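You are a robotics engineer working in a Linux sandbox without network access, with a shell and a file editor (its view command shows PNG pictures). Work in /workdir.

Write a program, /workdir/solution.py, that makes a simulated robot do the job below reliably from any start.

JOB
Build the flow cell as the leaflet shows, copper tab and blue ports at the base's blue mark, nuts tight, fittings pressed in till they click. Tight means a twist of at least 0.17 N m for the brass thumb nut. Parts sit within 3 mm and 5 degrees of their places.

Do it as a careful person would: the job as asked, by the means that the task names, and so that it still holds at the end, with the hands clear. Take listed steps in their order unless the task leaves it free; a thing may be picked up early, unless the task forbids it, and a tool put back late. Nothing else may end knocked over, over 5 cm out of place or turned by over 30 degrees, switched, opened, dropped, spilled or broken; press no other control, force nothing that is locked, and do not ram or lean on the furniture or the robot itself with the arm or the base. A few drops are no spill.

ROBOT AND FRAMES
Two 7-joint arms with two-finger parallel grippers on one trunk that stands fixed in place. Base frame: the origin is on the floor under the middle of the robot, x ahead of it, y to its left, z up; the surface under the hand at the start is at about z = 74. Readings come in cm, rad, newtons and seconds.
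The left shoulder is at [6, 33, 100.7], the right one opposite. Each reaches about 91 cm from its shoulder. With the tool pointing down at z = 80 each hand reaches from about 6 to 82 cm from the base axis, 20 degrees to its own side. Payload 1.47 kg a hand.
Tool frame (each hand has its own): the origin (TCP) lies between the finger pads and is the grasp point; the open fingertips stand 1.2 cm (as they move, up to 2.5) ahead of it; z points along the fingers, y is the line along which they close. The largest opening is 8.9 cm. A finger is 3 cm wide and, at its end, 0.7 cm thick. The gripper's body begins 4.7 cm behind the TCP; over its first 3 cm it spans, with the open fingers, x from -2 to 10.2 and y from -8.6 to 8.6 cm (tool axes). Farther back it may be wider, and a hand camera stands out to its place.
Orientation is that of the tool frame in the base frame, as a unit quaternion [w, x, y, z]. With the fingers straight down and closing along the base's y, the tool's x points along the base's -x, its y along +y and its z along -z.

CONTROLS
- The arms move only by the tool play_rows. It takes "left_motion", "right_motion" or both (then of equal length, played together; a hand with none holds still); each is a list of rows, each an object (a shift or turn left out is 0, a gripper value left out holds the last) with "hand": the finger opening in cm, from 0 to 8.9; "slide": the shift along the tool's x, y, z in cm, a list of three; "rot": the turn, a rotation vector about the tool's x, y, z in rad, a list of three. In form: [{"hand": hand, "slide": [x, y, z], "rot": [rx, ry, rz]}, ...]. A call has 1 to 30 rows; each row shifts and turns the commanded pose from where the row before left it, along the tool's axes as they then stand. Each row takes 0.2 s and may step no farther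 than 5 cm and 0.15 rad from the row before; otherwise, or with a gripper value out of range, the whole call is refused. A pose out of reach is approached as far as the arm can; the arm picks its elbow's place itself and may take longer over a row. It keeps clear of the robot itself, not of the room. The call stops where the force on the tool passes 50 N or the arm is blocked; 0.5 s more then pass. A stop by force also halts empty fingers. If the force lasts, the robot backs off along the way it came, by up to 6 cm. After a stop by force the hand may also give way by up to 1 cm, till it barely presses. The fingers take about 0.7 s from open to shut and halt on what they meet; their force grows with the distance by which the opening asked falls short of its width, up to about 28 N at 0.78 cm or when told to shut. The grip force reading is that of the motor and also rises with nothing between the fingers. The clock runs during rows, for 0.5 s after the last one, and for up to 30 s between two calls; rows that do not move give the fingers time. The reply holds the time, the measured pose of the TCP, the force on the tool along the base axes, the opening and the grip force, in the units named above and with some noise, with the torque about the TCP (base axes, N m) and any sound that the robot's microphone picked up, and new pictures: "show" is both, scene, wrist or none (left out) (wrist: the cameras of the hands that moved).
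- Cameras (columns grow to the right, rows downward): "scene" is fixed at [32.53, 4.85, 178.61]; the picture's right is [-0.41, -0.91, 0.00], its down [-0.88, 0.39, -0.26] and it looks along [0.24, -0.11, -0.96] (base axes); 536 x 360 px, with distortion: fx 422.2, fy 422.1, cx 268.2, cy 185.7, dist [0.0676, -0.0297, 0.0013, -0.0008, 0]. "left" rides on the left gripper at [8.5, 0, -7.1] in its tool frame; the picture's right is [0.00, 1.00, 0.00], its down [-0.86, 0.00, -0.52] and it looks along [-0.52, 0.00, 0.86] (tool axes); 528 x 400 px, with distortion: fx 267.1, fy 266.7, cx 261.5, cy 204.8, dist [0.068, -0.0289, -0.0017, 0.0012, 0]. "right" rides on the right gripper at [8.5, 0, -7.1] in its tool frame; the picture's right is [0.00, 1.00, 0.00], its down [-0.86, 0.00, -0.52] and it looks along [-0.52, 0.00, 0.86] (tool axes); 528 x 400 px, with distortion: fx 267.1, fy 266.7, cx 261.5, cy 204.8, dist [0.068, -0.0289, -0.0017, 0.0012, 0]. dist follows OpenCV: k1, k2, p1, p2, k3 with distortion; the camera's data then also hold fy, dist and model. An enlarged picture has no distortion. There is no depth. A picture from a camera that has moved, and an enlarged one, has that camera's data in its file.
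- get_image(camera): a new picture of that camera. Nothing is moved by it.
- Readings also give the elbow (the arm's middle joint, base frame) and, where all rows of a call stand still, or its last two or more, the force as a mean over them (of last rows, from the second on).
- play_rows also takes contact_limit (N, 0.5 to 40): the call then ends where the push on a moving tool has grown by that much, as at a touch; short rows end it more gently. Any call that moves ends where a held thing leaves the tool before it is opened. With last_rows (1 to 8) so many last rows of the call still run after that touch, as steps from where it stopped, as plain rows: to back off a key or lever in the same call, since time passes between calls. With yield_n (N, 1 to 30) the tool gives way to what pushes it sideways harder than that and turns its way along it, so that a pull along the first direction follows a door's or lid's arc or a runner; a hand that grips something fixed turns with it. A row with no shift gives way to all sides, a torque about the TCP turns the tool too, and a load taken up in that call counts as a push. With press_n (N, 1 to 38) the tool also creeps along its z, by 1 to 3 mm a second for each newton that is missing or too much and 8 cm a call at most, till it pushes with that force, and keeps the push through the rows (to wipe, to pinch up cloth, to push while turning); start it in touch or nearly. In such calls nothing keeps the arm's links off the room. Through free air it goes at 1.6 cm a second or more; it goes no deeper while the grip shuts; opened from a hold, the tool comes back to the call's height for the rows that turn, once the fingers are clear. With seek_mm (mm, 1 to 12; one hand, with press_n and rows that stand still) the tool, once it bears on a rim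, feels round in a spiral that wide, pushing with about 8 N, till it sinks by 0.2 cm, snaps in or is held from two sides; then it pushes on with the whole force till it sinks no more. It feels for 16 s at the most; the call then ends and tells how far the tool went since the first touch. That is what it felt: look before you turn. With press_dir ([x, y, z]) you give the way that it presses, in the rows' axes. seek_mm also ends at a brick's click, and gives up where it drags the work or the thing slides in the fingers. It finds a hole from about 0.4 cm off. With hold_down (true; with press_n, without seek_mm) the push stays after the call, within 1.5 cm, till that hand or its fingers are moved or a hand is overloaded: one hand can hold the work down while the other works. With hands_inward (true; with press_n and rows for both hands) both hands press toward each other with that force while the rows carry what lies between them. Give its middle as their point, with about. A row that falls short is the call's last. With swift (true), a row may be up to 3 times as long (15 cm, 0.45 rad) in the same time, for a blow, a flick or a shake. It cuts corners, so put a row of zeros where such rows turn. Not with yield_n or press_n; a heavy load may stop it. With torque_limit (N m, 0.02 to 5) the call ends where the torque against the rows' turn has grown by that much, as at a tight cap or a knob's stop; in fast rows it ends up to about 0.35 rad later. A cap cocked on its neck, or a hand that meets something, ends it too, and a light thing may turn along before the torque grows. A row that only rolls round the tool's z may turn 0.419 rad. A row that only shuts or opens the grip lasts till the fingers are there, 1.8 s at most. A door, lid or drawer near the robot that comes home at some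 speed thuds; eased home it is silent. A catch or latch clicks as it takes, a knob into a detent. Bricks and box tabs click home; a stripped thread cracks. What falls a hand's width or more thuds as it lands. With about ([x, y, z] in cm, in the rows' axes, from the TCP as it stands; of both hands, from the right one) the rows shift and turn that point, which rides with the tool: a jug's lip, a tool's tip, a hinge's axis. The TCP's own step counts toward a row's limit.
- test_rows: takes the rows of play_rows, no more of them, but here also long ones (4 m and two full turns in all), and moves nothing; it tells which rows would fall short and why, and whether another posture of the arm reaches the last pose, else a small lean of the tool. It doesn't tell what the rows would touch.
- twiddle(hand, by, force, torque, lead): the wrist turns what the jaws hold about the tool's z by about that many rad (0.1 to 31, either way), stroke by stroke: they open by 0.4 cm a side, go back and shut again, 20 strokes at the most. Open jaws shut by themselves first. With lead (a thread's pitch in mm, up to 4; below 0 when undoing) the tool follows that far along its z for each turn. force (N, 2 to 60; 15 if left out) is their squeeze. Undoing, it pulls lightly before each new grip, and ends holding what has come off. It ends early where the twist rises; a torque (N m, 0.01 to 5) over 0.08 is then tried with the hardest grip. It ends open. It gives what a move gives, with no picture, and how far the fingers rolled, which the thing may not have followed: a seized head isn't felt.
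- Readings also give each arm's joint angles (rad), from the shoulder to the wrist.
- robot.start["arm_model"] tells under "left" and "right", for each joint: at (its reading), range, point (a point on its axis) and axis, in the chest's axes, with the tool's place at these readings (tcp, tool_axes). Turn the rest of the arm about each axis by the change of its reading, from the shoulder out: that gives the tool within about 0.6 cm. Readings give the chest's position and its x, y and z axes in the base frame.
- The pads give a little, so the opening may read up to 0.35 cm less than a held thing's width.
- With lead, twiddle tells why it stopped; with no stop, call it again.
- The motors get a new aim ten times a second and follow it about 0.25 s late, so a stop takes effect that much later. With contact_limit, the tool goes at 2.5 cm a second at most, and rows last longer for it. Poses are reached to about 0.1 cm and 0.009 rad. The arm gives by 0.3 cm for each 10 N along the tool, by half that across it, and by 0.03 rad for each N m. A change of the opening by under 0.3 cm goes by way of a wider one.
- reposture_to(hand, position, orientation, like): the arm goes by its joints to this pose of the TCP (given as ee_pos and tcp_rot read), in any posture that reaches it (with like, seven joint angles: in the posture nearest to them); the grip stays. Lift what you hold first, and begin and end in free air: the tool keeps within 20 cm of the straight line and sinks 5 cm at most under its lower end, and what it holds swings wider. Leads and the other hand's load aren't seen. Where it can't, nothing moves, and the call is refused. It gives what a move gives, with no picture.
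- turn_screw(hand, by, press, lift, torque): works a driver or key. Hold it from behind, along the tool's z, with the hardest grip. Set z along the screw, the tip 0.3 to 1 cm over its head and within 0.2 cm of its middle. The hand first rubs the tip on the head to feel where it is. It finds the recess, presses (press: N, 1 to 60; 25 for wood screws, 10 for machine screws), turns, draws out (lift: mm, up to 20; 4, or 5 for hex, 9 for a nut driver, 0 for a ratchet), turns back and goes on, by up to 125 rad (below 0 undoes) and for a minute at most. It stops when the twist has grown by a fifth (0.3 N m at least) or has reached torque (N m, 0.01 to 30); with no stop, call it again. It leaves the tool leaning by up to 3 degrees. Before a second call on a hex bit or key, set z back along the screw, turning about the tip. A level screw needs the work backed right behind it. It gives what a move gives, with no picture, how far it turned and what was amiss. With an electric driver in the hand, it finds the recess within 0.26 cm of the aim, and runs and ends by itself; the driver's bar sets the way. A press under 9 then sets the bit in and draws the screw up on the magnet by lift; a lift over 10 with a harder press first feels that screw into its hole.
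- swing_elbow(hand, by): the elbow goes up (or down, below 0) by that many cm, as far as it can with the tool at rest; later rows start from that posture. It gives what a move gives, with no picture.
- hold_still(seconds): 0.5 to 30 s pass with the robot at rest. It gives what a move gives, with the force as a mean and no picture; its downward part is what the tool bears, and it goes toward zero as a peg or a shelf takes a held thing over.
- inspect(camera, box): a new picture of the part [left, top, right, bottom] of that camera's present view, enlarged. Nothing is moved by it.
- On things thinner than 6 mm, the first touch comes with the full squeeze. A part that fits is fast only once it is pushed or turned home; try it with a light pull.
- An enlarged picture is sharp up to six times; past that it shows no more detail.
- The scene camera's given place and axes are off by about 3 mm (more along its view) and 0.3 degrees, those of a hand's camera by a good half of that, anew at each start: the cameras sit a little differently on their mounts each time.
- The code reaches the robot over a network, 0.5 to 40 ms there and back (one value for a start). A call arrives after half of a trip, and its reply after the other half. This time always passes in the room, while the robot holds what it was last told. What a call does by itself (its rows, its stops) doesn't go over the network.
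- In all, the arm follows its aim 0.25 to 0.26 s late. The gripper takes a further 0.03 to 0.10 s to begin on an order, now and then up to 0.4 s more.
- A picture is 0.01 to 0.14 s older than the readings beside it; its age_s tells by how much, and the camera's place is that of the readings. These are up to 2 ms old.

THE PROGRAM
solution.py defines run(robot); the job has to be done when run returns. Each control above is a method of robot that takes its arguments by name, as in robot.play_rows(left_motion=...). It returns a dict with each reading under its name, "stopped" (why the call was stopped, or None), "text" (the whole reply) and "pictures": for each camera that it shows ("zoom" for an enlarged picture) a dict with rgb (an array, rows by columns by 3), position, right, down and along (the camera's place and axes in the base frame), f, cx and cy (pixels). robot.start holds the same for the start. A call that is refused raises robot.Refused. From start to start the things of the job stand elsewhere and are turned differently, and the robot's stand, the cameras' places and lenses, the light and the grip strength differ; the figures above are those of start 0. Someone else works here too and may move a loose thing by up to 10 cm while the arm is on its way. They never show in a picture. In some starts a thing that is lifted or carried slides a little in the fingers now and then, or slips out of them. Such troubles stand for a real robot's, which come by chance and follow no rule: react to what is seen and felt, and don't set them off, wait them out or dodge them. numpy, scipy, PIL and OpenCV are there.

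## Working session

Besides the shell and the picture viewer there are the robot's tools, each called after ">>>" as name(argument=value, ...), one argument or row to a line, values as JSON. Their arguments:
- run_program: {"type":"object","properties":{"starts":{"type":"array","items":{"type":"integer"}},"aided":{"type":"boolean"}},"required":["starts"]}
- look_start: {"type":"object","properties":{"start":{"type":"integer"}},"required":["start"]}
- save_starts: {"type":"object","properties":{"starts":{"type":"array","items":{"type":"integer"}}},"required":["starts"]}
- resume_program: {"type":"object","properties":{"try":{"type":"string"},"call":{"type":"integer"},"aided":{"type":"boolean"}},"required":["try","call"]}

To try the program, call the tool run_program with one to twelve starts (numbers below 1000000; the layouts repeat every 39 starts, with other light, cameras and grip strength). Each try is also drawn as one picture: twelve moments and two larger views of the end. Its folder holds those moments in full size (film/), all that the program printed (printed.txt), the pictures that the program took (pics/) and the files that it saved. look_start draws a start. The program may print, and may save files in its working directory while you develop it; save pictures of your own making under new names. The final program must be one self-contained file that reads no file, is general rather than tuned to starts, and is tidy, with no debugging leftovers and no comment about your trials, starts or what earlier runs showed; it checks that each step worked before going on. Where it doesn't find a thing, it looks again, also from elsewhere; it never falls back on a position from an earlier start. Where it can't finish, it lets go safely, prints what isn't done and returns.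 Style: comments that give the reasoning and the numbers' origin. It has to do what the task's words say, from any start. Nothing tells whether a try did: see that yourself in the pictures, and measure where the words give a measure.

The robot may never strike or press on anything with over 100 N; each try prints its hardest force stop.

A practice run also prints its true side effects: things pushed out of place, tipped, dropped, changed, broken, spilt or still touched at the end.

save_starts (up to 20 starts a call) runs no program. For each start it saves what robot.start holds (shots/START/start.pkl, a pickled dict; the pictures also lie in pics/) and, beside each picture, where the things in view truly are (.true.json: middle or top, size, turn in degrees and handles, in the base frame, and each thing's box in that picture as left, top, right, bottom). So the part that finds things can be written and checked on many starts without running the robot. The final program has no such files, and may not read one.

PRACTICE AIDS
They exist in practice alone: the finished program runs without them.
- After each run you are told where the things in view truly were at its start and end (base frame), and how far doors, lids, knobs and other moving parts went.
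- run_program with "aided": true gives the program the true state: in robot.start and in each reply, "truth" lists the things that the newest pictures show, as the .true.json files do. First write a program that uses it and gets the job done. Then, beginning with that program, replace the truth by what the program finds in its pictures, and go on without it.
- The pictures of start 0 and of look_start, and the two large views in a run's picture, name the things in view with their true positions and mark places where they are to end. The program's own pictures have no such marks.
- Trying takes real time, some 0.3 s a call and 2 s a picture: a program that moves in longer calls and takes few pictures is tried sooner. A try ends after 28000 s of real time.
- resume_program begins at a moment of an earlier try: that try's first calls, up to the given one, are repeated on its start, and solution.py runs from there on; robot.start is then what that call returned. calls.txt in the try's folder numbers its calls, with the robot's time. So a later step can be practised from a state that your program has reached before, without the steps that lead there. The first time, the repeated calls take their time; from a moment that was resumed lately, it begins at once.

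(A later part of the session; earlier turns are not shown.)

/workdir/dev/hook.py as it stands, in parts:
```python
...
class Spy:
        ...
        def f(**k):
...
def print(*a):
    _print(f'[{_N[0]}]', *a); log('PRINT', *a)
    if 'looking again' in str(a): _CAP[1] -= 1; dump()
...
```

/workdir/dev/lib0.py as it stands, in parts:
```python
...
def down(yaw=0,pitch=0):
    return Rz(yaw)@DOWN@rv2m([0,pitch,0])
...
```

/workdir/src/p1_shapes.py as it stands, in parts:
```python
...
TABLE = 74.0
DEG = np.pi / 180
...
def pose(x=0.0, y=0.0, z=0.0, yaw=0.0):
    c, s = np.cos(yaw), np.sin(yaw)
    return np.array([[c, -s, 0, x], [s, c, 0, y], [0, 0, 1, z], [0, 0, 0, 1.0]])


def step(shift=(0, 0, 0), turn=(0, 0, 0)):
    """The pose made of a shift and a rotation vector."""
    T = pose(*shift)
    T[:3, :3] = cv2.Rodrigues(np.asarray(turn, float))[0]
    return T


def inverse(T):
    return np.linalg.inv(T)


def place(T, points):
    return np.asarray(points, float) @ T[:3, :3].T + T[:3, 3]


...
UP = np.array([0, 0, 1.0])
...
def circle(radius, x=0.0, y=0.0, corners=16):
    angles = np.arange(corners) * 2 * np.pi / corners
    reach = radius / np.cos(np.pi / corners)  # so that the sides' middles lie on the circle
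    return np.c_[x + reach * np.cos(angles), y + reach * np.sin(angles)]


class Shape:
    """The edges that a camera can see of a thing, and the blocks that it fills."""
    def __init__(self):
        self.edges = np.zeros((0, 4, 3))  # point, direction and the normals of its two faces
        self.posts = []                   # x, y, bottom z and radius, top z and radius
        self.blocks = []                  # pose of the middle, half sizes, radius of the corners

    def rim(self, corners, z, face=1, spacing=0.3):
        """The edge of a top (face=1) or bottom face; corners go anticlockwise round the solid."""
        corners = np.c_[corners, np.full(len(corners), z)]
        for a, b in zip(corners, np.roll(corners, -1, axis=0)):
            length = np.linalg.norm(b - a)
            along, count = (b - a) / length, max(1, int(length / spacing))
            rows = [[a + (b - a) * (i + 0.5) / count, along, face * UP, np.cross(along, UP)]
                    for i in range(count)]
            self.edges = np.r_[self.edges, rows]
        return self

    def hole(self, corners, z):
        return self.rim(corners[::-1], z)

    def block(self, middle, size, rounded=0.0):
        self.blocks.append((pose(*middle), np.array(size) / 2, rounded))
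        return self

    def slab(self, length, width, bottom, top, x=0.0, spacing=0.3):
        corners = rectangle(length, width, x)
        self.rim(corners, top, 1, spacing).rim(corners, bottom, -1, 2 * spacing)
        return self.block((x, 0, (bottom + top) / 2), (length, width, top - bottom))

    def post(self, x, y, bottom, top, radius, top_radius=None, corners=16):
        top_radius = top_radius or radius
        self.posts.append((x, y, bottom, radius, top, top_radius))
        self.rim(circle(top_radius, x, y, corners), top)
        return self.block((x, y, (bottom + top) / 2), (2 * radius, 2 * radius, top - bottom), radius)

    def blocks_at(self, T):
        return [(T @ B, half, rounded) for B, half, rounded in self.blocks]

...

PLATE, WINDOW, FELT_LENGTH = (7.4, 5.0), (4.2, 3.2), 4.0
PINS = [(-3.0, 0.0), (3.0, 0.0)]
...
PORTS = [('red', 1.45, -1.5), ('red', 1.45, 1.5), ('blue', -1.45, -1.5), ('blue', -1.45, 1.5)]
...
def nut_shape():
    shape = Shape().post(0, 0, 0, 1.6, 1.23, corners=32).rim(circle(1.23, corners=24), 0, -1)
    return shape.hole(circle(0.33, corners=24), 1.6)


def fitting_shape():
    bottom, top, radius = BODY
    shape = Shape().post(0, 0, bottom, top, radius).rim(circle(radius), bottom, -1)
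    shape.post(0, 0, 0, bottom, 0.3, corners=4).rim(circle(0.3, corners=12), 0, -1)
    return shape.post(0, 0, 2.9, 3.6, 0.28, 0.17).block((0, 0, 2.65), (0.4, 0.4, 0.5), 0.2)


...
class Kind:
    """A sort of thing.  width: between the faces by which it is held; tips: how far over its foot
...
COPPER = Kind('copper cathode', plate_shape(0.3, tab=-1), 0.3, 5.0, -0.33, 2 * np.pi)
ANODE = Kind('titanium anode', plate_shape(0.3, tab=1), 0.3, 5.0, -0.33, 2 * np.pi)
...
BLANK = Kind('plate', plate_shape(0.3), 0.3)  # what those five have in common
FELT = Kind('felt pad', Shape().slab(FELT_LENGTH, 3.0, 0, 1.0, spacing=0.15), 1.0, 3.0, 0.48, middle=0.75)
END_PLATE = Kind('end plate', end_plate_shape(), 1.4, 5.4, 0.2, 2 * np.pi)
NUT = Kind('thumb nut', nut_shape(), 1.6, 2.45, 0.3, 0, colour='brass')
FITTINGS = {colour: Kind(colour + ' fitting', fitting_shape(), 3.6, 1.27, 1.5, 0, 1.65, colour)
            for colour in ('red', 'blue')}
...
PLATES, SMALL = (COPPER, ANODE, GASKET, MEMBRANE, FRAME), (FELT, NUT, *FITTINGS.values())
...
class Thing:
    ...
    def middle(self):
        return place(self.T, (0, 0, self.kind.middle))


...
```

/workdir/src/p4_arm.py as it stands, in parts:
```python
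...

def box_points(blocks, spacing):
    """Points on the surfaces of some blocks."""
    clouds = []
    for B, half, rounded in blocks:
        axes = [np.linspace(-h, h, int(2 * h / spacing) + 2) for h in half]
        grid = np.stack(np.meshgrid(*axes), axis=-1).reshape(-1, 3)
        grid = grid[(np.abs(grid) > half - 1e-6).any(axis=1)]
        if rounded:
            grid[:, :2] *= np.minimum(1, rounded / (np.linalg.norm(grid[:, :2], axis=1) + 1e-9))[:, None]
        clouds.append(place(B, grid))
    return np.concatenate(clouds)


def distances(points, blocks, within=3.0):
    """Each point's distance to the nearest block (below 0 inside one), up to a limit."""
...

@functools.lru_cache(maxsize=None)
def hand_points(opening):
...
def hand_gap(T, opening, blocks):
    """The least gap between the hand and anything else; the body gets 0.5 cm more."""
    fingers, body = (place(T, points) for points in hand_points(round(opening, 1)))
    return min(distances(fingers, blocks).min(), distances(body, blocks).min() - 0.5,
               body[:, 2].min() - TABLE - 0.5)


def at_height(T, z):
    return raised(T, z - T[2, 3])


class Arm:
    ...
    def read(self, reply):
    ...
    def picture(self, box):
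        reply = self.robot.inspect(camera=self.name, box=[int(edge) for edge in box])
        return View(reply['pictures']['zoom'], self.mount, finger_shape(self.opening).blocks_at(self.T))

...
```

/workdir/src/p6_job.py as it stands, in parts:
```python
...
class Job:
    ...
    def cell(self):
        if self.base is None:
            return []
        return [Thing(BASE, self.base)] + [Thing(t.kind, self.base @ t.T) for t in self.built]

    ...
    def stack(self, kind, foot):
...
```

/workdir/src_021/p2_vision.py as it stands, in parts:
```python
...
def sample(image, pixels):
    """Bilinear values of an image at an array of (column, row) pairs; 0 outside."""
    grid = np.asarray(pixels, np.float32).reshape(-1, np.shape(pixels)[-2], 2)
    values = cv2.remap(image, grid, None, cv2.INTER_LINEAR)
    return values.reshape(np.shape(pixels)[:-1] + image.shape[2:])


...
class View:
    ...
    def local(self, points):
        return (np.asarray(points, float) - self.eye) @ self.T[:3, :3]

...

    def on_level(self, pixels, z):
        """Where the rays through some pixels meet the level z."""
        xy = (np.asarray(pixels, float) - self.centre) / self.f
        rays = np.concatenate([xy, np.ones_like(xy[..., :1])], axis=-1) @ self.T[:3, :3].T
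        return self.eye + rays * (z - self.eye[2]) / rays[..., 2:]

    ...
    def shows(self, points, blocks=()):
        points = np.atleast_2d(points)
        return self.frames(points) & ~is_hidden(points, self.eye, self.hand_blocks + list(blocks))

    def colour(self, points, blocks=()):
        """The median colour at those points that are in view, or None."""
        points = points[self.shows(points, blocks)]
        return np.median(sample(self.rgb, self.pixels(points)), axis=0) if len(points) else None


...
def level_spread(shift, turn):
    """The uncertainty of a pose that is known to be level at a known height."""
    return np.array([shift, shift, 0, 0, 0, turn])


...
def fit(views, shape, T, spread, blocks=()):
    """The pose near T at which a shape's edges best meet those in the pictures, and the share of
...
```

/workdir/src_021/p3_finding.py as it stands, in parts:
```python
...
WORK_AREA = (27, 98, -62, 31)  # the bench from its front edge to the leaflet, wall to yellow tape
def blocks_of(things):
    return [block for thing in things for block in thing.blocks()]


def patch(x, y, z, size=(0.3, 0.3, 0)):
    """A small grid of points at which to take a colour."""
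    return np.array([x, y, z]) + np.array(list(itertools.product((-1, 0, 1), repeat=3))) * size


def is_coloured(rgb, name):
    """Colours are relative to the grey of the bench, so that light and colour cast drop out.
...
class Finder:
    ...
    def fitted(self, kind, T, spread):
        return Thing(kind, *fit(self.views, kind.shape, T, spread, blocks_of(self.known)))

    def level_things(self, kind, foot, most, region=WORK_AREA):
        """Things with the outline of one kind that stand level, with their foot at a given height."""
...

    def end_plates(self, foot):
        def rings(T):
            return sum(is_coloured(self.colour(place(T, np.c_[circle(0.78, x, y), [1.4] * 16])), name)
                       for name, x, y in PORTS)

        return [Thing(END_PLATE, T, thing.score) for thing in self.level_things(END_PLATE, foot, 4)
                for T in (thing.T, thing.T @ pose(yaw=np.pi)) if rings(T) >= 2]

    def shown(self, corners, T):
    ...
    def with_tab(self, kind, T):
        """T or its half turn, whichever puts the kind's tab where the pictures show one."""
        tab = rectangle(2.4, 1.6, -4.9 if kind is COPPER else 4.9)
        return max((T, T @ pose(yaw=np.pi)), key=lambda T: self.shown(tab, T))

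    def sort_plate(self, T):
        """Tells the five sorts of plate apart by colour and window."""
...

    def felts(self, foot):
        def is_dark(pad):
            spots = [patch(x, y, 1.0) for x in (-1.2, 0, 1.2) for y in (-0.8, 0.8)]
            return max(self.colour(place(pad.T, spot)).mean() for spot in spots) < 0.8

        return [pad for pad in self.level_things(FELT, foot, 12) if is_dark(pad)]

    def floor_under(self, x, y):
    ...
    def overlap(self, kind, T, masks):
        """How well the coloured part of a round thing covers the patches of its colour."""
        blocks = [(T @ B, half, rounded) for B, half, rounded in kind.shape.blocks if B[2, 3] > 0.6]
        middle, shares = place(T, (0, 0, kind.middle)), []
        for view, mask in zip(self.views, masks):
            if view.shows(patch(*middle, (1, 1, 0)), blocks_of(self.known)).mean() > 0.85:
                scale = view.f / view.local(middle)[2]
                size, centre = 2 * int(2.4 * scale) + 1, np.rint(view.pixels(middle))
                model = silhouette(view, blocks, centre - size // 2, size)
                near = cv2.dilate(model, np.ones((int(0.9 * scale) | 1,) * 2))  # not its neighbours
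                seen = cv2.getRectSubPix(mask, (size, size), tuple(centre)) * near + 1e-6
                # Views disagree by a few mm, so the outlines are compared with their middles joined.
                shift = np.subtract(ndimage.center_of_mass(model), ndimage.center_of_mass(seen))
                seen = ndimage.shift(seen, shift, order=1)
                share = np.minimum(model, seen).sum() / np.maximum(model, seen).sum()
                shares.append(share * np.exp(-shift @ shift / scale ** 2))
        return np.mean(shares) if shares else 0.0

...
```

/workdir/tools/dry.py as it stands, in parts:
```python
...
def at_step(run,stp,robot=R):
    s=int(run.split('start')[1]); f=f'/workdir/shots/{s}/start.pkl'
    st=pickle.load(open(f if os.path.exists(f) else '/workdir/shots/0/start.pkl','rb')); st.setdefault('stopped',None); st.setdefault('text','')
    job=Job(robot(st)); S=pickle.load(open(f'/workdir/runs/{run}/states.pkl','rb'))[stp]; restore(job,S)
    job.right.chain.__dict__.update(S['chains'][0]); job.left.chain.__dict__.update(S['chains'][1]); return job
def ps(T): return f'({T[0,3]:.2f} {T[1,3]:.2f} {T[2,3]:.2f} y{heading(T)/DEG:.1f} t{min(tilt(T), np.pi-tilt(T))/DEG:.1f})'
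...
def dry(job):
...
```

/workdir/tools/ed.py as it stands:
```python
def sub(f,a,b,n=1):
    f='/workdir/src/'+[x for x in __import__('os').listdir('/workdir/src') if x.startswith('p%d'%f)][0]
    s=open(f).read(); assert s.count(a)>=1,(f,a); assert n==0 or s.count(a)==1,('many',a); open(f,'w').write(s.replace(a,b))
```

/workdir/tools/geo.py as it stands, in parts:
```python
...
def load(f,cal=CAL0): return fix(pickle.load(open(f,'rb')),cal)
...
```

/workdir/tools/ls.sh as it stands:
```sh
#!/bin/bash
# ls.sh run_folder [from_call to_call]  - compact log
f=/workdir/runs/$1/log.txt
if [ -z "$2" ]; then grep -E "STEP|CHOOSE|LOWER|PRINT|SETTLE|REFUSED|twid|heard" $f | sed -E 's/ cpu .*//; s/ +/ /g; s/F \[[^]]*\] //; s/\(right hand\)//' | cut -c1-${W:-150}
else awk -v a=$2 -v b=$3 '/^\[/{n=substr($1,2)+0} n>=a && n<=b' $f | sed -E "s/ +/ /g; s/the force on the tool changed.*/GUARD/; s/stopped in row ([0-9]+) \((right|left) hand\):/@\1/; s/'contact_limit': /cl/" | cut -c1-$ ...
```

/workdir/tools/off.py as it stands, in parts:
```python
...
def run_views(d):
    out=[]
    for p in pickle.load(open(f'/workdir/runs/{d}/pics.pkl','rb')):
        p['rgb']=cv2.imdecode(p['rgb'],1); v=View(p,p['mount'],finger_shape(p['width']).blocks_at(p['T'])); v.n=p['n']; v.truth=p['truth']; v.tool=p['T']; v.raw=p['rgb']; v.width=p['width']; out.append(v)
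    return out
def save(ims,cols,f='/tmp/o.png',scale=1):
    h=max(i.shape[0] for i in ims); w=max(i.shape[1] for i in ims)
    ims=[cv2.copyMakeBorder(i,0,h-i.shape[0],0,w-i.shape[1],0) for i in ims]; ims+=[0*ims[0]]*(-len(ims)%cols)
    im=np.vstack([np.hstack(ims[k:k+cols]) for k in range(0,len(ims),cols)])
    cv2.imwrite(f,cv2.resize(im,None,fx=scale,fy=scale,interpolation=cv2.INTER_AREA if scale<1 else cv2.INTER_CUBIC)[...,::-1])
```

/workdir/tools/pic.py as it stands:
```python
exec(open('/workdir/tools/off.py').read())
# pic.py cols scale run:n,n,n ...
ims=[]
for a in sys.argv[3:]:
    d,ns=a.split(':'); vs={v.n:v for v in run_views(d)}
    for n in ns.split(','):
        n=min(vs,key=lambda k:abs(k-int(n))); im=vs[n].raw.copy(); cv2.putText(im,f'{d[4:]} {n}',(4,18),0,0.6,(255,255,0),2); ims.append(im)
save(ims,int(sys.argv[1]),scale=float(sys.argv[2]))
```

```bash
cd /workdir; tools/ls.sh 024_start1 710 721 | grep -v "measure b"; echo; tools/ls.sh 024_start5 676 686| grep -v "measure b"; echo; tools/ls.sh 024_start11 708 719| grep -v "measure b"; grep -h "heard" runs/024_start*/log.txt | grep -v thud | sed -E 's/ +/ /g; s/q3.*heard/heard/; s/contact_limit/cl/' | cut -c1-110 | head -32
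```

```text
[710 1906s] repo r 0 [58.45, -12.45, 89.97] w 1.28 F [-0.1, 0.7, 0.1] q3 0.0 q7 0.7
[711 1907s] play r 2 [58.45, -12.4, 88.19] w 1.28 F [0.1, -0.1, -0.2] q3 0.0 q7 0.7
[712 1907s] measure end plate (58.36 -14.50 79.63 y-46.7 t0.0) d [-0.02 0.03 0. 0. 0. 0.28] score 0.69
[713 1908s] play r 1 [58.36, -12.52, 88.22] w 1.28 F [0.6, 0.7, -0.2] q3 0.0 q7 0.7
[714 1910s] play r 6 {cl5} [58.43, -12.46, 85.31] w 1.28 F [0.6, -0.1, 0.3] q3 0.0 q7 0.7
[715 1912s] play r 11 {cl10} [58.43, -12.48, 84.27] w 1.28 F [-1.4, -1.4, 0.5] q3 0.0 q7 0.7
[716 1913s] play r 3 {cl10} [58.35, -12.49, 84.08] w 1.28 F [-5.1, -1.9, 6.2] q3 0.0 q7 0.7 heard: snap
[716 1913s] LOWER short -0.02 off [-0.07 0.03]
[717 1915s] play r 1 [58.35, -12.49, 84.08] w 1.8 F [0.4, 0.6, -0.8] q3 0.0 q7 0.7 heard: pop
[718 1917s] play r 6 [58.33, -12.5, 86.55] w 1.8 F [-0.9, 0.0, 0.0] q3 0.0 q7 0.7
[719 1918s] play r 3 [58.35, -12.49, 90.09] w 1.8 F [0.3, 0.6, 0.1] q3 0.0 q7 0.7
[721 1920s] repo r 0 [35.95, -28.06, 101.98] w 1.8 F [-0.5, -0.1, -0.2] q3 0.3 q7 -0.0
[721 1920s] PRINT The cell is built.
[721 1920s] PRINT sim 1920 s, real 3616 s, cpu 212 s

[676 1751s] play r 2 [52.7, -12.09, 88.11] w 1.26 F [0.1, -0.1, -0.8] q3 0.0 q7 0.6
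[677 1751s] measure end plate (51.51 -10.30 79.63 y167.9 t0.0) d [-0.09 -0.01 0. 0. 0. 0.35] score 0.69
[678 1752s] play r 1 [52.65, -12.13, 88.14] w 1.26 F [0.3, 0.5, 0.1] q3 0.0 q7 0.6
[679 1754s] play r 6 {cl5} [52.56, -12.13, 85.26] w 1.26 F [0.1, -0.2, -0.4] q3 0.0 q7 0.6
[680 1756s] play r 10 {cl10} [52.54, -12.1, 84.28] w 1.26 F [-0.7, -0.4, 0.3] q3 0.0 q7 0.6
[681 1757s] play r 3 {cl10} [52.55, -12.14, 84.11] w 1.26 F [-3.3, -2.2, 6.9] q3 0.0 q7 0.6 heard: snap
[681 1757s] LOWER short 0.03 off [-0.04 0.03]
[682 1759s] play r 1 [52.55, -12.14, 84.11] w 1.75 F [-0.1, 1.2, -0.2] q3 0.0 q7 0.6 heard: pop
[683 1760s] play r 6 [52.54, -12.14, 86.62] w 1.75 F [0.0, 0.5, -0.2] q3 0.0 q7 0.6
[684 1762s] play r 3 [52.58, -12.15, 90.04] w 1.75 F [-0.6, -0.6, 0.9] q3 0.0 q7 0.6
[686 1763s] repo r 0 [35.98, -28.07, 102.02] w 1.75 F [0.1, 0.2, 0.3] q3 0.3 q7 -0.0
[686 1763s] PRINT The cell is built.
[686 1763s] PRINT sim 1763 s, real 3193 s, cpu 168 s

[708 1858s] repo r 0 [66.64, -11.73, 90.02] w 1.25 F [0.4, -0.1, 0.1] q3 -0.0 q7 0.7
[709 1860s] play r 2 [66.61, -11.75, 88.28] w 1.25 F [0.0, 0.0, 0.4] q3 -0.0 q7 0.7
[710 1860s] measure end plate (65.93 -9.72 79.63 y157.5 t0.0) d [0.02 0.06 0. 0. 0. 0.41] score 0.71
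[711 1861s] play r 1 [66.73, -11.68, 88.3] w 1.25 F [0.2, -0.7, -0.8] q3 -0.0 q7 0.7
[712 1862s] play r 6 {cl5} [66.66, -11.6, 85.32] w 1.25 F [0.0, 0.9, 0.0] q3 -0.0 q7 0.7
[713 1865s] play r 9 {cl10} [66.6, -11.62, 84.46] w 1.25 F [-0.9, 0.3, -0.3] q3 -0.0 q7 0.7
[714 1866s] play r 3 {cl10} [66.59, -11.61, 84.18] w 1.25 F [-3.5, -2.0, 4.9] q3 -0.0 q7 0.7 heard: snap
[714 1866s] LOWER short -0.07 off [-0.09 -0.01]
[715 1867s] play r 1 [66.58, -11.61, 84.17] w 1.77 F [-0.3, 0.1, -0.1] q3 -0.0 q7 0.7
[716 1869s] play r 6 [66.54, -11.61, 86.72] w 1.77 F [-0.9, -0.4, 0.5] q3 -0.0 q7 0.7
[717 1870s] play r 3 [66.58, -11.59, 89.91] w 1.77 F [1.0, 0.3, 0.0] q3 -0.0 q7 0.7
[719 1873s] repo r 0 [35.96, -28.02, 101.95] w 1.77 F [0.2, -0.1, 0.6] q3 0.3 q7 -0.0
[719 1873s] PRINT The cell is built.
[719 1873s] PRINT sim 1873 s, real 3537 s, cpu 171 s
[697 1809s] play r 3 {'cl': 10} [64.53, -9.4, 84.13] w 1.29 F [-3.7, -2.1, 6.0] heard: snap
[740 1881s] play r 3 {'cl': 10} [64.22, -6.55, 84.0] w 1.27 F [-4.4, -2.0, 6.0] heard: snap
[760 1908s] play r 4 {'cl': 10} [61.71, -9.78, 84.04] w 1.29 F [-5.5, -3.5, 7.7] heard: snap
[604 1706s] play r 3 {'cl': 10} [58.07, -16.46, 83.91] w 1.26 F [0.5, 0.5, 0.5] heard: snap stopped in row 3 (
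[639 1772s] play r 3 {'cl': 10} [60.35, -14.56, 84.07] w 1.26 F [-3.7, -1.5, 6.3] heard: snap
[658 1810s] play r 3 {'cl': 10} [55.99, -14.47, 83.89] w 1.23 F [-4.4, -1.2, 7.0] heard: snap
[716 1913s] play r 3 {'cl': 10} [58.35, -12.49, 84.08] w 1.28 F [-5.1, -1.9, 6.2] heard: snap
[717 1915s] play r 1 [58.35, -12.49, 84.08] w 1.8 F [0.4, 0.6, -0.8] heard: pop
[601 1660s] play r 4 {'cl': 10} [64.9, -7.67, 83.97] w 1.27 F [-5.0, 1.1, 5.2] heard: snap
[639 1725s] play r 3 {'cl': 10} [63.89, -10.57, 84.24] w 1.28 F [-3.6, 0.1, 5.2] heard: snap
[658 1756s] play r 3 {'cl': 10} [67.87, -8.86, 84.06] w 1.29 F [-3.8, -0.7, 6.0] heard: snap
[714 1866s] play r 3 {'cl': 10} [66.59, -11.61, 84.18] w 1.25 F [-3.5, -2.0, 4.9] heard: snap
[588 1580s] play r 4 {'cl': 10} [55.35, -12.73, 84.07] w 1.29 F [-4.9, -2.8, 8.4] heard: snap
[607 1613s] play r 4 {'cl': 10} [55.32, -9.6, 84.09] w 1.28 F [-1.6, 0.0, 7.3] heard: snap
[670 1733s] play r 3 {'cl': 10} [52.37, -13.04, 84.12] w 1.23 F [-3.7, -2.1, 6.8] heard: snap
[689 1765s] play r 13 {'cl': 10} [52.11, -10.0, 84.03] w 1.26 F [-1.2, -3.3, 7.7] heard: snap
[591 1597s] play r 3 {'cl': 10} [50.35, -8.56, 84.1] w 1.3 F [-4.4, -2.4, 6.4] heard: snap
[626 1657s] play r 3 {'cl': 10} [49.71, -11.61, 84.23] w 1.28 F [-4.7, -2.0, 7.2] heard: snap
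[645 1694s] play r 4 {'cl': 10} [52.96, -9.34, 83.92] w 1.24 F [-2.9, -2.6, 6.9] heard: snap
[681 1757s] play r 3 {'cl': 10} [52.55, -12.14, 84.11] w 1.26 F [-3.3, -2.2, 6.9] heard: snap
[682 1759s] play r 1 [52.55, -12.14, 84.11] w 1.75 F [-0.1, 1.2, -0.2] heard: pop
[576 1578s] play r 3 {'cl': 10} [63.74, -9.16, 84.01] w 1.29 F [-4.5, -2.3, 5.5] heard: snap
[613 1640s] play r 3 {'cl': 10} [65.61, -11.55, 84.09] w 1.27 F [-4.4, -2.1, 6.9] heard: snap
[632 1667s] play r 3 {'cl': 10} [66.2, -7.48, 84.05] w 1.28 F [-6.5, -3.5, 4.2] heard: snap
[651 1698s] play r 3 {'cl': 10} [68.03, -9.88, 84.24] w 1.25 F [-1.4, -2.0, 5.1] heard: snap
```

```bash
cd /workdir; cat > /tmp/a.py <<'E'
exec(open('/workdir/tools/dry.py').read().split("ONLY=")[0])
ims=[]
for s in (1,5,8,11,18):
    vs=run_views(f'024_start{s}'); v=vs[-1]; job=at_step(f'024_start{s}',20)
    print(s,'tool in base frame',ps(inverse(job.base)@v.tool), 'gap %.2f'%hand_gap(at_height(v.tool,84.08),1.8,blocks_of(job.cell())))
    for t in v.truth or []:
        if 'fitting' in t['name'] and 'holder' not in t['name']: print('    ',t['name'],place(inverse(job.base),t['centre']).round(2),t.get('size'))
    if s in (1,5): ims+=[vs[-2].raw,v.raw]
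save(ims,2)
E
python3 /tmp/a.py
```

```text
1 tool in base frame (-1.45 1.39 16.09 y30.5 t0.6) gap 0.14
5 tool in base frame (-1.36 1.55 16.04 y-179.8 t0.5) gap 0.22
8 tool in base frame (-1.52 1.59 15.95 y149.4 t0.3) gap 0.34
11 tool in base frame (-1.32 1.40 15.91 y-179.4 t0.7) gap 0.08
18 tool in base frame (-1.27 1.41 16.01 y-0.1 t0.7) gap 0.13
```

View /tmp/o.png

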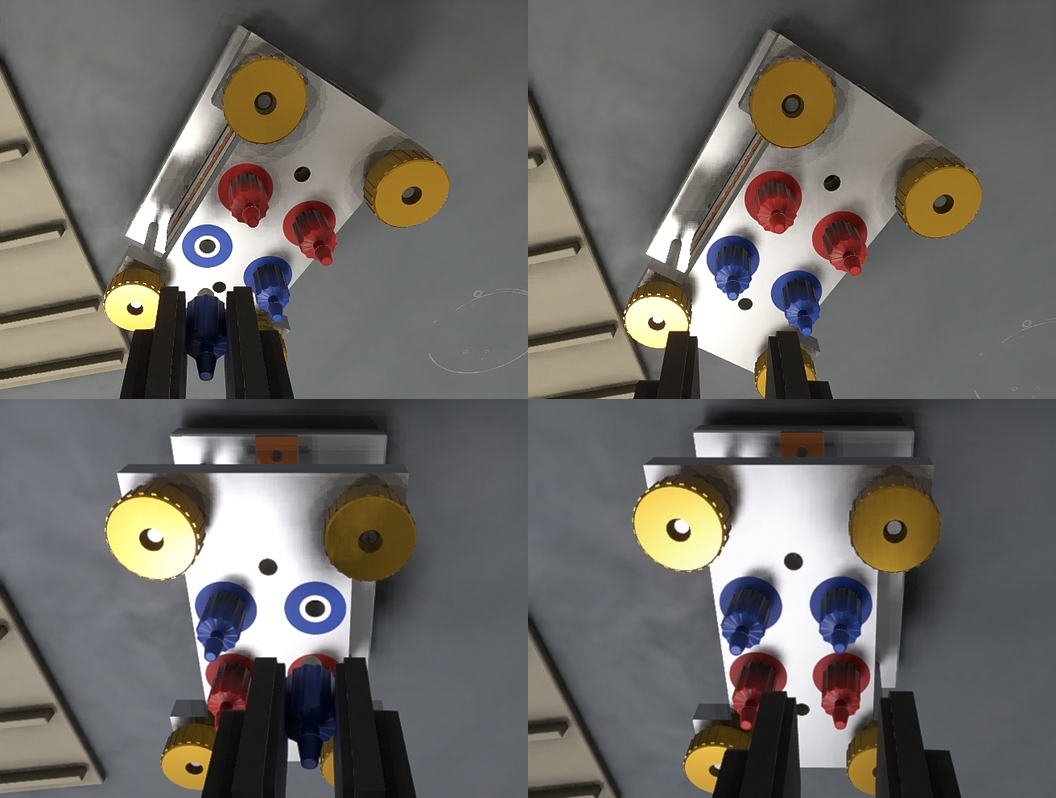

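```bash
cd /workdir; cat > /tmp/a.py <<'E'
exec(open('/workdir/tools/dry.py').read().split("ONLY=")[0])
for s in (1,5,8,11,18):
    vs=run_views(f'024_start{s}'); job=at_step(f'024_start{s}',20)
    for v in vs[-2:]:
        P,sc=fit([v],END_PLATE.shape,job.base@pose(z=5.63),level_spread(.15,.015),blocks_of(job.cell()[12:]))
        o=[]
        for c,x,y in PORTS:
            T,sc=fit([v],FITTINGS[c].shape,P@pose(x,y,0.5),[.02,.02,.15,0,0,0],END_PLATE.shape.blocks_at(P)); o.append('%.2f(%.2f)'%(T[2,3]-80.13,sc))
        print(s,v.n,*o)
E
python3 /tmp/a.py; ls runs/024_start5; python3 -c "
import pickle
p=pickle.load(open('/workdir/runs/024_start5/pics.pkl','rb'))[-1]['truth']; print(len(p),[t['name'] for t in p]); print(p[3])"
```

```text
1 712 0.03(0.84) 0.01(0.74) 0.04(0.78) 0.20(0.19)
1 720 0.02(0.82) 0.02(0.74) 0.01(0.59) 0.04(0.83)
5 677 0.10(0.52) 0.01(0.27) 0.06(0.79) 0.20(0.23)
5 685 0.07(0.78) 0.07(0.83) 0.19(0.81) 0.06(0.83)
8 647 0.01(0.03) 0.06(0.60) 0.06(0.80) 0.10(0.10)
8 655 0.05(0.83) 0.07(0.62) 0.06(0.83) 0.06(0.81)
11 710 0.05(0.78) 0.08(0.36) 0.06(0.79) 0.23(0.20)
11 718 0.03(0.76) 0.04(0.80) 0.04(0.82) 0.03(0.78)
18 685 0.03(0.77) 0.04(0.71) 0.06(0.79) 0.13(0.10)
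18 694 0.03(0.76) 0.04(0.74) 0.05(0.81) 0.06(0.79)
calls.txt
film
film.png
log.txt
pics
pics.pkl
printed.txt
solution.py
states.pkl
16 ['cell base', 'copper cathode', 'black gasket', 'white flow frame', 'black gasket', 'orange membrane', 'black gasket', 'white flow frame', 'black gasket', 'titanium anode', 'carbon felt pad', 'cell end plate', 'brass thumb nut', 'brass thumb nut', 'brass thumb nut', 'brass thumb nut']
{'name': 'white flow frame', 'centre': [51.6, -10.3, 78.6], 'size': [7.4, 5.0, 0.8], 'yaw': -12.0, 'tilt': 0, 'foot_top_z': [78.2, 79.1]}
```

```bash
cd /workdir; tools/ls.sh 024_start15 32 55 | grep -v "^ " | cut -c1-140; echo; tools/ls.sh 024_start0 523 529| cut -c1-140; grep -A9 SURVEY runs/024_start0/log.txt | grep nut | tail -5;  python3 tools/pic.py 3 0.7 024_start15:52 024_start0:526,545
```

```text
[32 77s] repo r 0 [36.01, -28.01, 102.0] w 8.89 F [0.1, 0.1, -0.6] q3 0.3 q7 -0.0
[33 80s] repo l 0 [54.39, 22.35, 89.94] w 8.88 F [-0.1, 0.8, -0.4] q3 0.0 q7 0.1
[34 81s] play l 1 [54.37, 22.32, 89.97] w 6.3 F [0.6, -0.1, -0.4] q3 0.0 q7 0.1
[35 81s] measure copper cathode (54.49 22.29 75.50 y-7.3 t0.0) d [ 0.09 -0.03 0. 0. 0. 0.02] score 0.69
[36 82s] play l 6 [54.5, 22.33, 80.97] w 6.3 F [-0.6, 0.7, 0.0] q3 0.0 q7 0.1
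[37 85s] play l 11 {cl5} [54.52, 22.35, 77.51] w 6.3 F [0.2, 0.6, 0.3] q3 0.0 q7 0.1
[38 87s] play l 1 [54.51, 22.36, 77.51] w 4.99 F [0.0, -0.6, 0.9] q3 0.0 q7 0.1
[39 88s] play l 4 [54.47, 22.34, 78.67] w 4.99 F [0.1, -0.8, -0.4] q3 0.0 q7 0.1
[40 90s] play l 8 [54.47, 22.38, 90.07] w 4.99 F [-0.1, 0.5, -1.7] q3 0.0 q7 0.1
[41 92s] repo l 0 [36.13, 19.96, 90.06] w 4.99 F [0.4, -0.8, -0.8] q3 0.0 q7 0.4
[42 92s] measure copper cathode (36.07 19.88 87.94 y0.1 t0.1) d [-0.05 -0.09 -0.11 0.01 0.24 0.02] score 0.90
[42 92s] measure copper cathode (36.05 19.88 87.92 y0.1 t0.3) d [-0.07 -0.09 -0.13 0.01 0.38 0.02] score 0.89
[43 95s] play l 7 [36.03, 20.05, 79.11] w 4.99 F [0.3, -0.9, 0.0] q3 0.0 q7 0.4
[44 96s] play l 6 {cl4} [35.98, 20.11, 76.81] w 4.99 F [0.1, 0.1, -1.8] q3 0.0 q7 0.4
[45 99s] play l 18 {cl2.5} [36.01, 20.12, 76.32] w 4.99 F [0.1, -0.6, -0.1] q3 0.0 q7 0.4 @9 GUARD
[46 100s] play l 1 [35.87, 20.14, 76.35] w 6.06 F [-0.4, 0.5, 0.1] q3 0.0 q7 0.4
[47 102s] play l 5 [35.91, 20.06, 78.81] w 6.06 F [0.6, 0.2, -0.2] q3 0.0 q7 0.4
[48 104s] play l 7 [35.98, 20.12, 90.01] w 6.06 F [-0.8, 0.2, -0.4] q3 0.0 q7 0.4
[48 104s] CHOOSE copper cathode (36.00 20.00 74.00 y0.0 t0.0) right (36.00 20.00 76.30 y0.0 t0.0) direct cpu 0.1
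[49 106s] repo l 0 [24.93, 42.04, 104.99] w 6.06 F [-0.4, -0.2, 0.2] q3 -0.0 q7 -1.0
[50 109s] repo r 0 [36.07, 19.89, 89.95] w 8.89 F [0.2, 0.3, 0.2] q3 0.0 q7 1.1
[51 111s] play r 1 [36.03, 20.0, 89.99] w 6.3 F [0.6, 0.2, -0.5] q3 0.0 q7 1.1
[52 111s] measure copper cathode (36.02 20.13 74.00 y-0.1 t0.0) d [ 0.02 0.13 0. 0. 0. -0.12] score 0.74
[53 113s] play r 7 [36.0, 20.18, 79.84] w 6.3 F [-0.1, -1.2, -0.5] q3 0.0 q7 1.1
[54 116s] play r 11 {cl5} [36.01, 20.16, 76.34] w 6.31 F [1.1, -0.3, 1.7] q3 0.0 q7 1.1
[55 117s] play r 1 [36.12, 20.23, 76.68] w 4.24 F [-0.3, -0.5, 6.2] q3 0.0 q7 1.1
[55 117s] PRINT the fingers closed to 4.24 cm on the copper cathode; looking again

[523 1094s] measure base (62.99 -8.02 74.00 y4.8 t0.0) d [-0.01 0.03 0. 0. 0. -0.01] score 0.66
[523 1094s] measure thumb nut (67.32 -4.63 81.16 y4.8 t0.0) d [-0. 0.01 -0.21 0. 0. -0. ] score 0.74
[523 1094s] STEP 14 screw on nut 3
[523 1094s] CHOOSE thumb nut (60.24 -20.16 74.00 y0.0 t0.0) right (60.24 -20.16 76.80 y15.0 t0.0) direct cpu 2.0
[524 1099s] repo r 0 [60.28, -20.1, 90.05] w 3.75 F [0.5, -0.5, 0.6] q3 -0.0 q7 -0.0
[525 1101s] play r 1 [60.22, -20.18, 90.02] w 3.75 F [-0.8, 0.1, -0.5] q3 -0.0 q7 -0.0
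[526 1101s] measure thumb nut (60.27 -20.19 74.00 y0.0 t0.0) d [ 0.03 -0.03 0. 0. 0. 0. ] score 0.81
[527 1103s] play r 7 [60.38, -20.23, 80.28] w 3.75 F [0.0, -0.2, 0.1] q3 -0.0 q7 -0.0
[528 1105s] play r 10 {cl5} [60.22, -20.19, 76.75] w 3.75 F [-0.2, -0.3, -0.5] q3 -0.0 q7 -0.0
[529 1106s] play r 1 [60.21, -20.19, 76.75] w 1.64 F [0.0, 0.4, -0.1] q3 -0.0 q7 -0.0
[529 1106s] PRINT the fingers closed to 1.64 cm on the thumb nut; looking again
      thumb nut (55.72 -39.09 74.00 y0.0 t0.0) 0.86 
      thumb nut (64.09 -25.13 74.00 y0.0 t0.0) 0.79 
      thumb nut (60.24 -20.16 74.00 y0.0 t0.0) 0.54 
      thumb nut (64.14 -25.16 74.00 y0.0 t0.0) 0.85 
      thumb nut (67.01 -15.21 74.00 y0.0 t0.0) 0.74 
```

View /tmp/o.png

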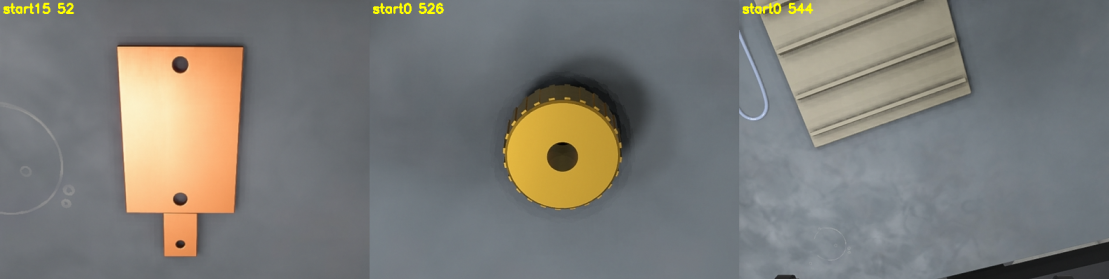

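```bash
cd /workdir; cp -r src src_024; cat tools/ed.py; cat > /tmp/e.py <<'E'
exec(open('/workdir/tools/ed.py').read())
sub(1,'''        self.blocks = []                  # pose of the middle, half sizes, radius of the corners
''','''        self.blocks = []                  # pose of the middle, half sizes, radius of the corners
        self.outline = None               # the corners of the first rim
''')
sub(1,'''        corners = np.c_[corners, np.full(len(corners), z)]
''','''        corners = np.c_[corners, np.full(len(corners), z)]
        self.outline = corners if self.outline is None else self.outline
''')
sub(1,'''    shape = Shape().post(0, 0, 0, 1.6, 1.23, corners=32).rim(circle(1.23, corners=24), 0, -1)
    return shape.hole(circle(0.33, corners=24), 1.6)
''','''    """A knurled head on a narrower collar; the thread takes only with the collar down."""
    shape = Shape().post(0, 0, 0.55, 1.6, 1.23, corners=32).rim(circle(1.23, corners=24), 0.55, -1)
    shape.post(0, 0, 0, 0.55, 0.75, corners=4).rim(circle(0.75, corners=24), 0, -1)
    return shape.hole(circle(0.33, corners=24), 1.6).rim(circle(0.33, corners=24)[::-1], 0, -1)
''')
sub(1,'''    return shape.post(0, 0, 2.9, 3.6, 0.28, 0.17).block((0, 0, 2.65), (0.4, 0.4, 0.5), 0.2)''',
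'''    return shape.post(0, 0, 2.9, 3.6, 0.28, 0.17).block((0, 0, 2.65), (0.8, 0.8, 0.5), 0.4)''')
sub(1,"FELT = Kind('felt pad', Shape().slab(FELT_LENGTH, 3.0, 0, 1.0, spacing=0.15), 1.0, 3.0, 0.48, middle=0.75)",
"FELT = Kind('felt pad', Shape().slab(FELT_LENGTH, 3.0, 0, 1.0, spacing=0.15), 1.0, 3.0, 0.48)")
sub(1,"NUT = Kind('thumb nut', nut_shape(), 1.6, 2.45, 0.3, 0, colour='brass')","NUT = Kind('thumb nut', nut_shape(), 1.6, 2.45, 0.3, 0, 1.05, 'brass')")
sub(1,"3.6, 1.27, 1.5, 0, 1.65, colour)","3.6, 1.27, 1.8, 0, 1.65, colour)")
sub(2,'''    def on_level(self, pixels, z):
        """Where the rays through some pixels meet the level z."""
        xy = (np.asarray(pixels, float) - self.centre) / self.f
        rays = np.concatenate([xy, np.ones_like(xy[..., :1])], axis=-1) @ self.T[:3, :3].T
        return''','''    def rays(self, pixels):
        xy = (np.asarray(pixels, float) - self.centre) / self.f
        return np.concatenate([xy, np.ones_like(xy[..., :1])], axis=-1) @ self.T[:3, :3].T

    def on_level(self, pixels, z):
        """Where the rays through some pixels meet the level z."""
        rays = self.rays(pixels)
        return''')
sub(3,"for B, half, rounded in kind.shape.blocks if B[2, 3] > 0.6]","for B, half, rounded in kind.shape.blocks\n                  if B[2, 3] > 0.6 or kind is NUT]  # a fitting's spigot is grey")
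E
python3 /tmp/e.py
python3 - <<'E'
# move distances/box_points ahead of the finder
s=open('/workdir/src/p4_arm.py').read()
a=s.index('def box_points'); b=s.index('@functools.lru_cache')
blk=s[a:b]; open('/workdir/src/p4_arm.py','w').write(s[:a]+s[b:])
t=open('/workdir/src/p1_shapes.py').read()
k=t.index('PLATE, WINDOW, FELT_LENGTH'); open('/workdir/src/p1_shapes.py','w').write(t[:k]+blk+t[k:])
E
cat > src/p3b_strays.py <<'E'


# ---------------------------------------------------------------------------------------------
# Finding a part that has fallen: it may lie on or lean against anything, in any attitude
# ---------------------------------------------------------------------------------------------

def unit(vectors):
    return vectors / (np.linalg.norm(vectors, axis=-1, keepdims=True) + 1e-9)


class Lines:
    """The straight edges of a picture."""

    SECTORS = 12

    def __init__(self, view):
        self.view, (r, _, b) = view, np.moveaxis(view.rgb, -1, 0)
        detector = cv2.createLineSegmentDetector(cv2.LSD_REFINE_STD, 0.8, 0.6, 1.0)
        found = [detector.detect(np.clip(image, 0, 255).astype(np.uint8))[0]
                 for image in (view.rgb.mean(axis=2), 128 + (r - b) / 2)]
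        self.ends = np.concatenate([np.zeros((0, 2, 2))] + [f.reshape(-1, 2, 2) for f in found if f is not None])
        drawn = np.ones((self.SECTORS, *view.rgb.shape[:2]), np.uint8)
        for ends in np.rint(self.ends).astype(np.int32):
            for sector in self.sector(ends[1] - ends[0]) + np.arange(-1, 2):
                cv2.polylines(drawn[sector % self.SECTORS], [ends], False, 0)
        self.distance = np.array([cv2.distanceTransform(image, cv2.DIST_L2, 3) for image in drawn])

    def sector(self, along):
        return np.rint(np.arctan2(along[..., 1], along[..., 0]) / np.pi * self.SECTORS).astype(int) % self.SECTORS

    def shared_with(self, other):
        """The edges, as pairs of points in space, that this picture and another may have in common."""
        rays, bounds = self.view.rays(self.ends), unit(other.view.rays(other.ends))
        rays = rays[np.linalg.norm(rays[:, 1] - rays[:, 0], axis=1) > 0.035]  # 1.5 cm from 44 cm
        normals = unit(np.cross(bounds[:, 0], bounds[:, 1]))
        slant = np.einsum('nek,mk->nme', rays, normals) + 1e-9
        ends = self.view.eye + rays[:, None] * ((normals @ (other.view.eye - self.view.eye))[:, None] / slant)[..., None]
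        # Where the rays graze the other picture's plane, the distance is too uncertain.
        n, m = np.nonzero(((np.abs(slant) > 0.12) & (np.abs(ends[..., 2] - TABLE - 5.5) < 5.8)).all(axis=2))
        ends, first, along = ends[n, m], other.ends[m, 0], other.ends[m, 1] - other.ends[m, 0]
        share = np.einsum('nek,nk->ne', other.view.pixels(ends) - first[:, None], along)
        share = np.sort(share / (along ** 2).sum(axis=1)[:, None], axis=1)
        common = np.minimum(share[:, 1], 1) - np.maximum(share[:, 0], 0)
        return ends[common > 0.6 * (np.maximum(share[:, 1], 1) - np.minimum(share[:, 0], 0))]

    def support(self, corners):
        """For each of many polygons in space, the share of its sides that has an edge here."""
        pixels = self.view.pixels(corners)
        along = np.roll(pixels, -1, axis=1) - pixels
        points = np.rint(pixels[:, :, None] + along[:, :, None] * np.linspace(0.1, 0.9, 5)[:, None]).astype(int)
        inside = ((points >= 0) & (points < self.view.size)).all(axis=-1)
        column, row = np.moveaxis(points * inside[..., None], -1, 0)
        miss = self.distance[self.sector(along)[..., None], row, column]
        miss = miss * self.view.local(corners[:, :1])[..., 2:] / self.view.f
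        return (inside * np.exp(-0.5 * (miss / 0.15) ** 2)).mean(axis=(1, 2))


def poses_along(kind, edges):
    """The poses, face up, in which a side of a flat part's top begins or ends like one of these
    edges and runs along it."""
    edges = np.r_[edges, edges[:, ::-1]]
    lengths = np.linalg.norm(edges[:, 1] - edges[:, 0], axis=1)
    x = unit(edges[:, 1] - edges[:, 0])[:, None]
    level, rolls = unit(np.cross(UP, x)), np.arange(-102, 103, 6)[:, None] * DEG
    y = level * np.cos(rolls) + np.cross(x, level) * np.sin(rolls)
    frames = np.tile(np.eye(4), (*y.shape[:2], 1, 1))
    frames[..., :3, :3] = np.stack([x + 0 * y, y, np.cross(x, y)], axis=-1)
    outline, poses = kind.shape.outline, []
    for a, b in zip(outline[:len(outline) // 2], outline[1:]):  # the other half is the same again
        fits = lengths < np.linalg.norm(b - a) + 0.4
        for end, corner in enumerate((a, b)):
            frames[..., :3, 3] = edges[:, None, end]
            poses.append(frames[fits].reshape(-1, 4, 4) @ inverse(pose(*corner, np.arctan2(*(b - a)[1::-1]))))
    return np.concatenate(poses)


class StrayFinder(Finder):
    """Seeks one part of a given kind, anywhere or within reach of a given point."""

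    def is_free(self, points, gap):
        return distances(points, blocks_of(self.known)) > gap if len(points) else np.zeros(0, bool)

    def flat_guesses(self, kind, point, reach):
        """Edges that nothing known accounts for fix a pose, but for its roll about the edge."""
        pictures = [Lines(view) for view in self.views]
        edges = np.concatenate([a.shared_with(b) for a, b in itertools.combinations(pictures, 2)])
        middles = edges.mean(axis=1)
        edges = edges[(np.linalg.norm(middles - point, axis=1) < reach + 6) & self.is_free(middles, 0.15)]
        poses = poses_along(kind, edges[np.unique(np.rint(edges / 0.3), axis=0, return_index=True)[1]])
        corners = np.einsum('nij,cj->nci', poses[:, :3, :3], kind.shape.outline) + poses[:, None, :3, 3]
        middles = corners.mean(axis=1)
        possible = ((corners[..., 2].min(axis=1) > TABLE - 0.2) & (np.linalg.norm(middles - point, axis=1) < reach)
                    & self.is_free(middles, 0.1))
        poses, corners = poses[possible], corners[possible]
        # Two pictures agree on any guess, and some of the others may not see the part at all.
        score = np.sort([lines.support(corners) for lines in pictures], axis=0)[-4:].mean(axis=0)
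        guesses = []
        while len(guesses) < 10 and score.max(initial=0) > 0.25:
            best = score.argmax()
            guesses.append(poses[best])
            nearest = np.linalg.norm(corners[:, :, None] - corners[best], axis=-1).min(axis=2)
            score[nearest.max(axis=1) < 0.7] = 0
        return guesses

    def coloured_spots(self, kind, masks, point, reach):
        """The middles of the largest lumps of free space that show a colour in every picture."""
        cell, (x0, x1, y0, y1) = 0.35, WORK_AREA
        low, high = np.maximum(point - reach, [x0, y0, TABLE + 0.2]), np.minimum(point + reach, [x1, y1, TABLE + 11])
        grid = np.stack(np.meshgrid(*(np.arange(a, b, cell) for a, b in zip(low, high)), indexing='ij'), axis=-1)
        hits = np.array([sample(mask, view.pixels(grid)) for view, mask in zip(self.views, masks)])
        solid = hits.sum(axis=0) >= 2
        points, hits = grid[solid], hits[:, solid]
        seen = np.array([view.shows(points, blocks_of(self.known)) for view in self.views]).reshape(hits.shape)
        votes = (hits * seen).sum(axis=0)
        weight = np.zeros(solid.shape)
        weight[solid] = votes * (votes >= np.maximum(2, 0.7 * seen.sum(axis=0))) * self.is_free(points, 0.3)
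        weight = ndimage.gaussian_filter(weight, 0.5 / cell, mode='constant')
        peaks = (weight > 0.4) & (weight == ndimage.maximum_filter(weight, 7))
        return grid[peaks][np.argsort(-weight[peaks])[:3]]

    def round_stray(self, kind, point, reach):
        masks = [is_coloured(view.rgb / self.grey, kind.colour).astype(np.uint8) for view in self.views]
        attitudes = [pose(yaw=yaw) @ step(turn=(0, lean, 0)) @ pose(z=-kind.middle)
                     for lean in np.arange(0, 181, 22.5) * DEG
                     for yaw in np.linspace(0, 2 * np.pi, max(1, round(16 * np.sin(lean))), endpoint=False)]
        found = []
        for spot in self.coloured_spots(kind, masks, point, reach):
            guesses = sorted((pose(*spot) @ T for T in attitudes), key=lambda T: -self.overlap(kind, T, masks))
            # A nut's outline is nearly the same either way up.
            guesses = guesses[:5] + [T @ step((0, 0, 1.9), (0, np.pi, 0)) for T in guesses[:5] if kind is NUT]
            found += [self.fitted(kind, T, [0.25, 0.25, 0.25, 0.15, 0.15, 0]) for T in guesses]
        return [self.fitted(kind, thing.T, [0.06, 0.06, 0.06, 0.06, 0.06, 0])
                for thing in sorted(found, key=lambda thing: -thing.score)[:3]]

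    def flat_stray(self, kind, guesses):
        found = []
        for T in guesses:
            T = self.fitted(BLANK if kind.height < 0.5 else kind, T, [0.15, 0.15, 0.15, 0.05, 0.04, 0.03]).T
            if kind is END_PLATE:
                T = max((T, T @ pose(yaw=np.pi)), key=self.rings)
            elif kind in (COPPER, ANODE):
                T = self.with_tab(kind, T)
            if self.looks_like(kind, T):
                found.append(self.fitted(kind, T, [0.06, 0.06, 0.06, 0.02, 0.02, 0.01]))
        return found

    def looks_like(self, kind, T):
        if kind in PLATES:
            return self.sort_plate(T @ pose(z=kind.height - 0.3)) is kind
        return self.is_dark(T) if kind is FELT else self.rings(T) >= 2

    def stray(self, kind, point, reach, guesses=()):
        """The best match for the part, or None."""
        if kind.colour:
            found = self.round_stray(kind, point, reach)
        else:
            found = self.flat_stray(kind, [*guesses, *self.flat_guesses(kind, point, reach)])
        found = [thing for thing in found if thing.score > 0.3 and self.is_free(thing.middle()[None], 0)[0]]
        return max(found, key=lambda thing: thing.score, default=None)
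E
cat > /tmp/e.py <<'E'
exec(open('/workdir/tools/ed.py').read())
sub(3,'''    def end_plates(self, foot):
        def rings(T):
            return sum(is_coloured(self.colour(place(T, np.c_[circle(0.78, x, y), [1.4] * 16])), name)
                       for name, x, y in PORTS)

        return [Thing(END_PLATE, T, thing.score) for thing in self.level_things(END_PLATE, foot, 4)
                for T in (thing.T, thing.T @ pose(yaw=np.pi)) if rings(T) >= 2]
''','''    def rings(self, T):
        """How many ports have the right colour if the end plate lies like this."""
        return sum(is_coloured(self.colour(place(T, np.c_[circle(0.78, x, y), [1.4] * 16])), name)
                   for name, x, y in PORTS)

    def end_plates(self, foot):
        return [Thing(END_PLATE, T, thing.score) for thing in self.level_things(END_PLATE, foot, 4)
                for T in (thing.T, thing.T @ pose(yaw=np.pi)) if self.rings(T) >= 2]
''')
sub(3,'''    def felts(self, foot):
        def is_dark(pad):
            spots = [patch(x, y, 1.0) for x in (-1.2, 0, 1.2) for y in (-0.8, 0.8)]
            return max(self.colour(place(pad.T, spot)).mean() for spot in spots) < 0.8

        return [pad for pad in self.level_things(FELT, foot, 12) if is_dark(pad)]
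''','''    def is_dark(self, T):
        """Whether the top of a felt pad at this pose is as dark as it should be."""
        spots = [patch(x, y, 1.0) for x in (-1.2, 0, 1.2) for y in (-0.8, 0.8)]
        return max(self.colour(place(T, spot)).mean() for spot in spots) < 0.8

    def felts(self, foot):
        return [pad for pad in self.level_things(FELT, foot, 12) if self.is_dark(pad.T)]
''')
E
python3 /tmp/e.py; ls src
```

```text
def sub(f,a,b,n=1):
    f='/workdir/src/'+[x for x in __import__('os').listdir('/workdir/src') if x.startswith('p%d'%f)][0]
    s=open(f).read(); assert s.count(a)>=1,(f,a); assert n==0 or s.count(a)==1,('many',a); open(f,'w').write(s.replace(a,b))
p1_shapes.py
p2_vision.py
p3_finding.py
p3b_strays.py
p4_arm.py
p5_plan.py
p6_job.py
```

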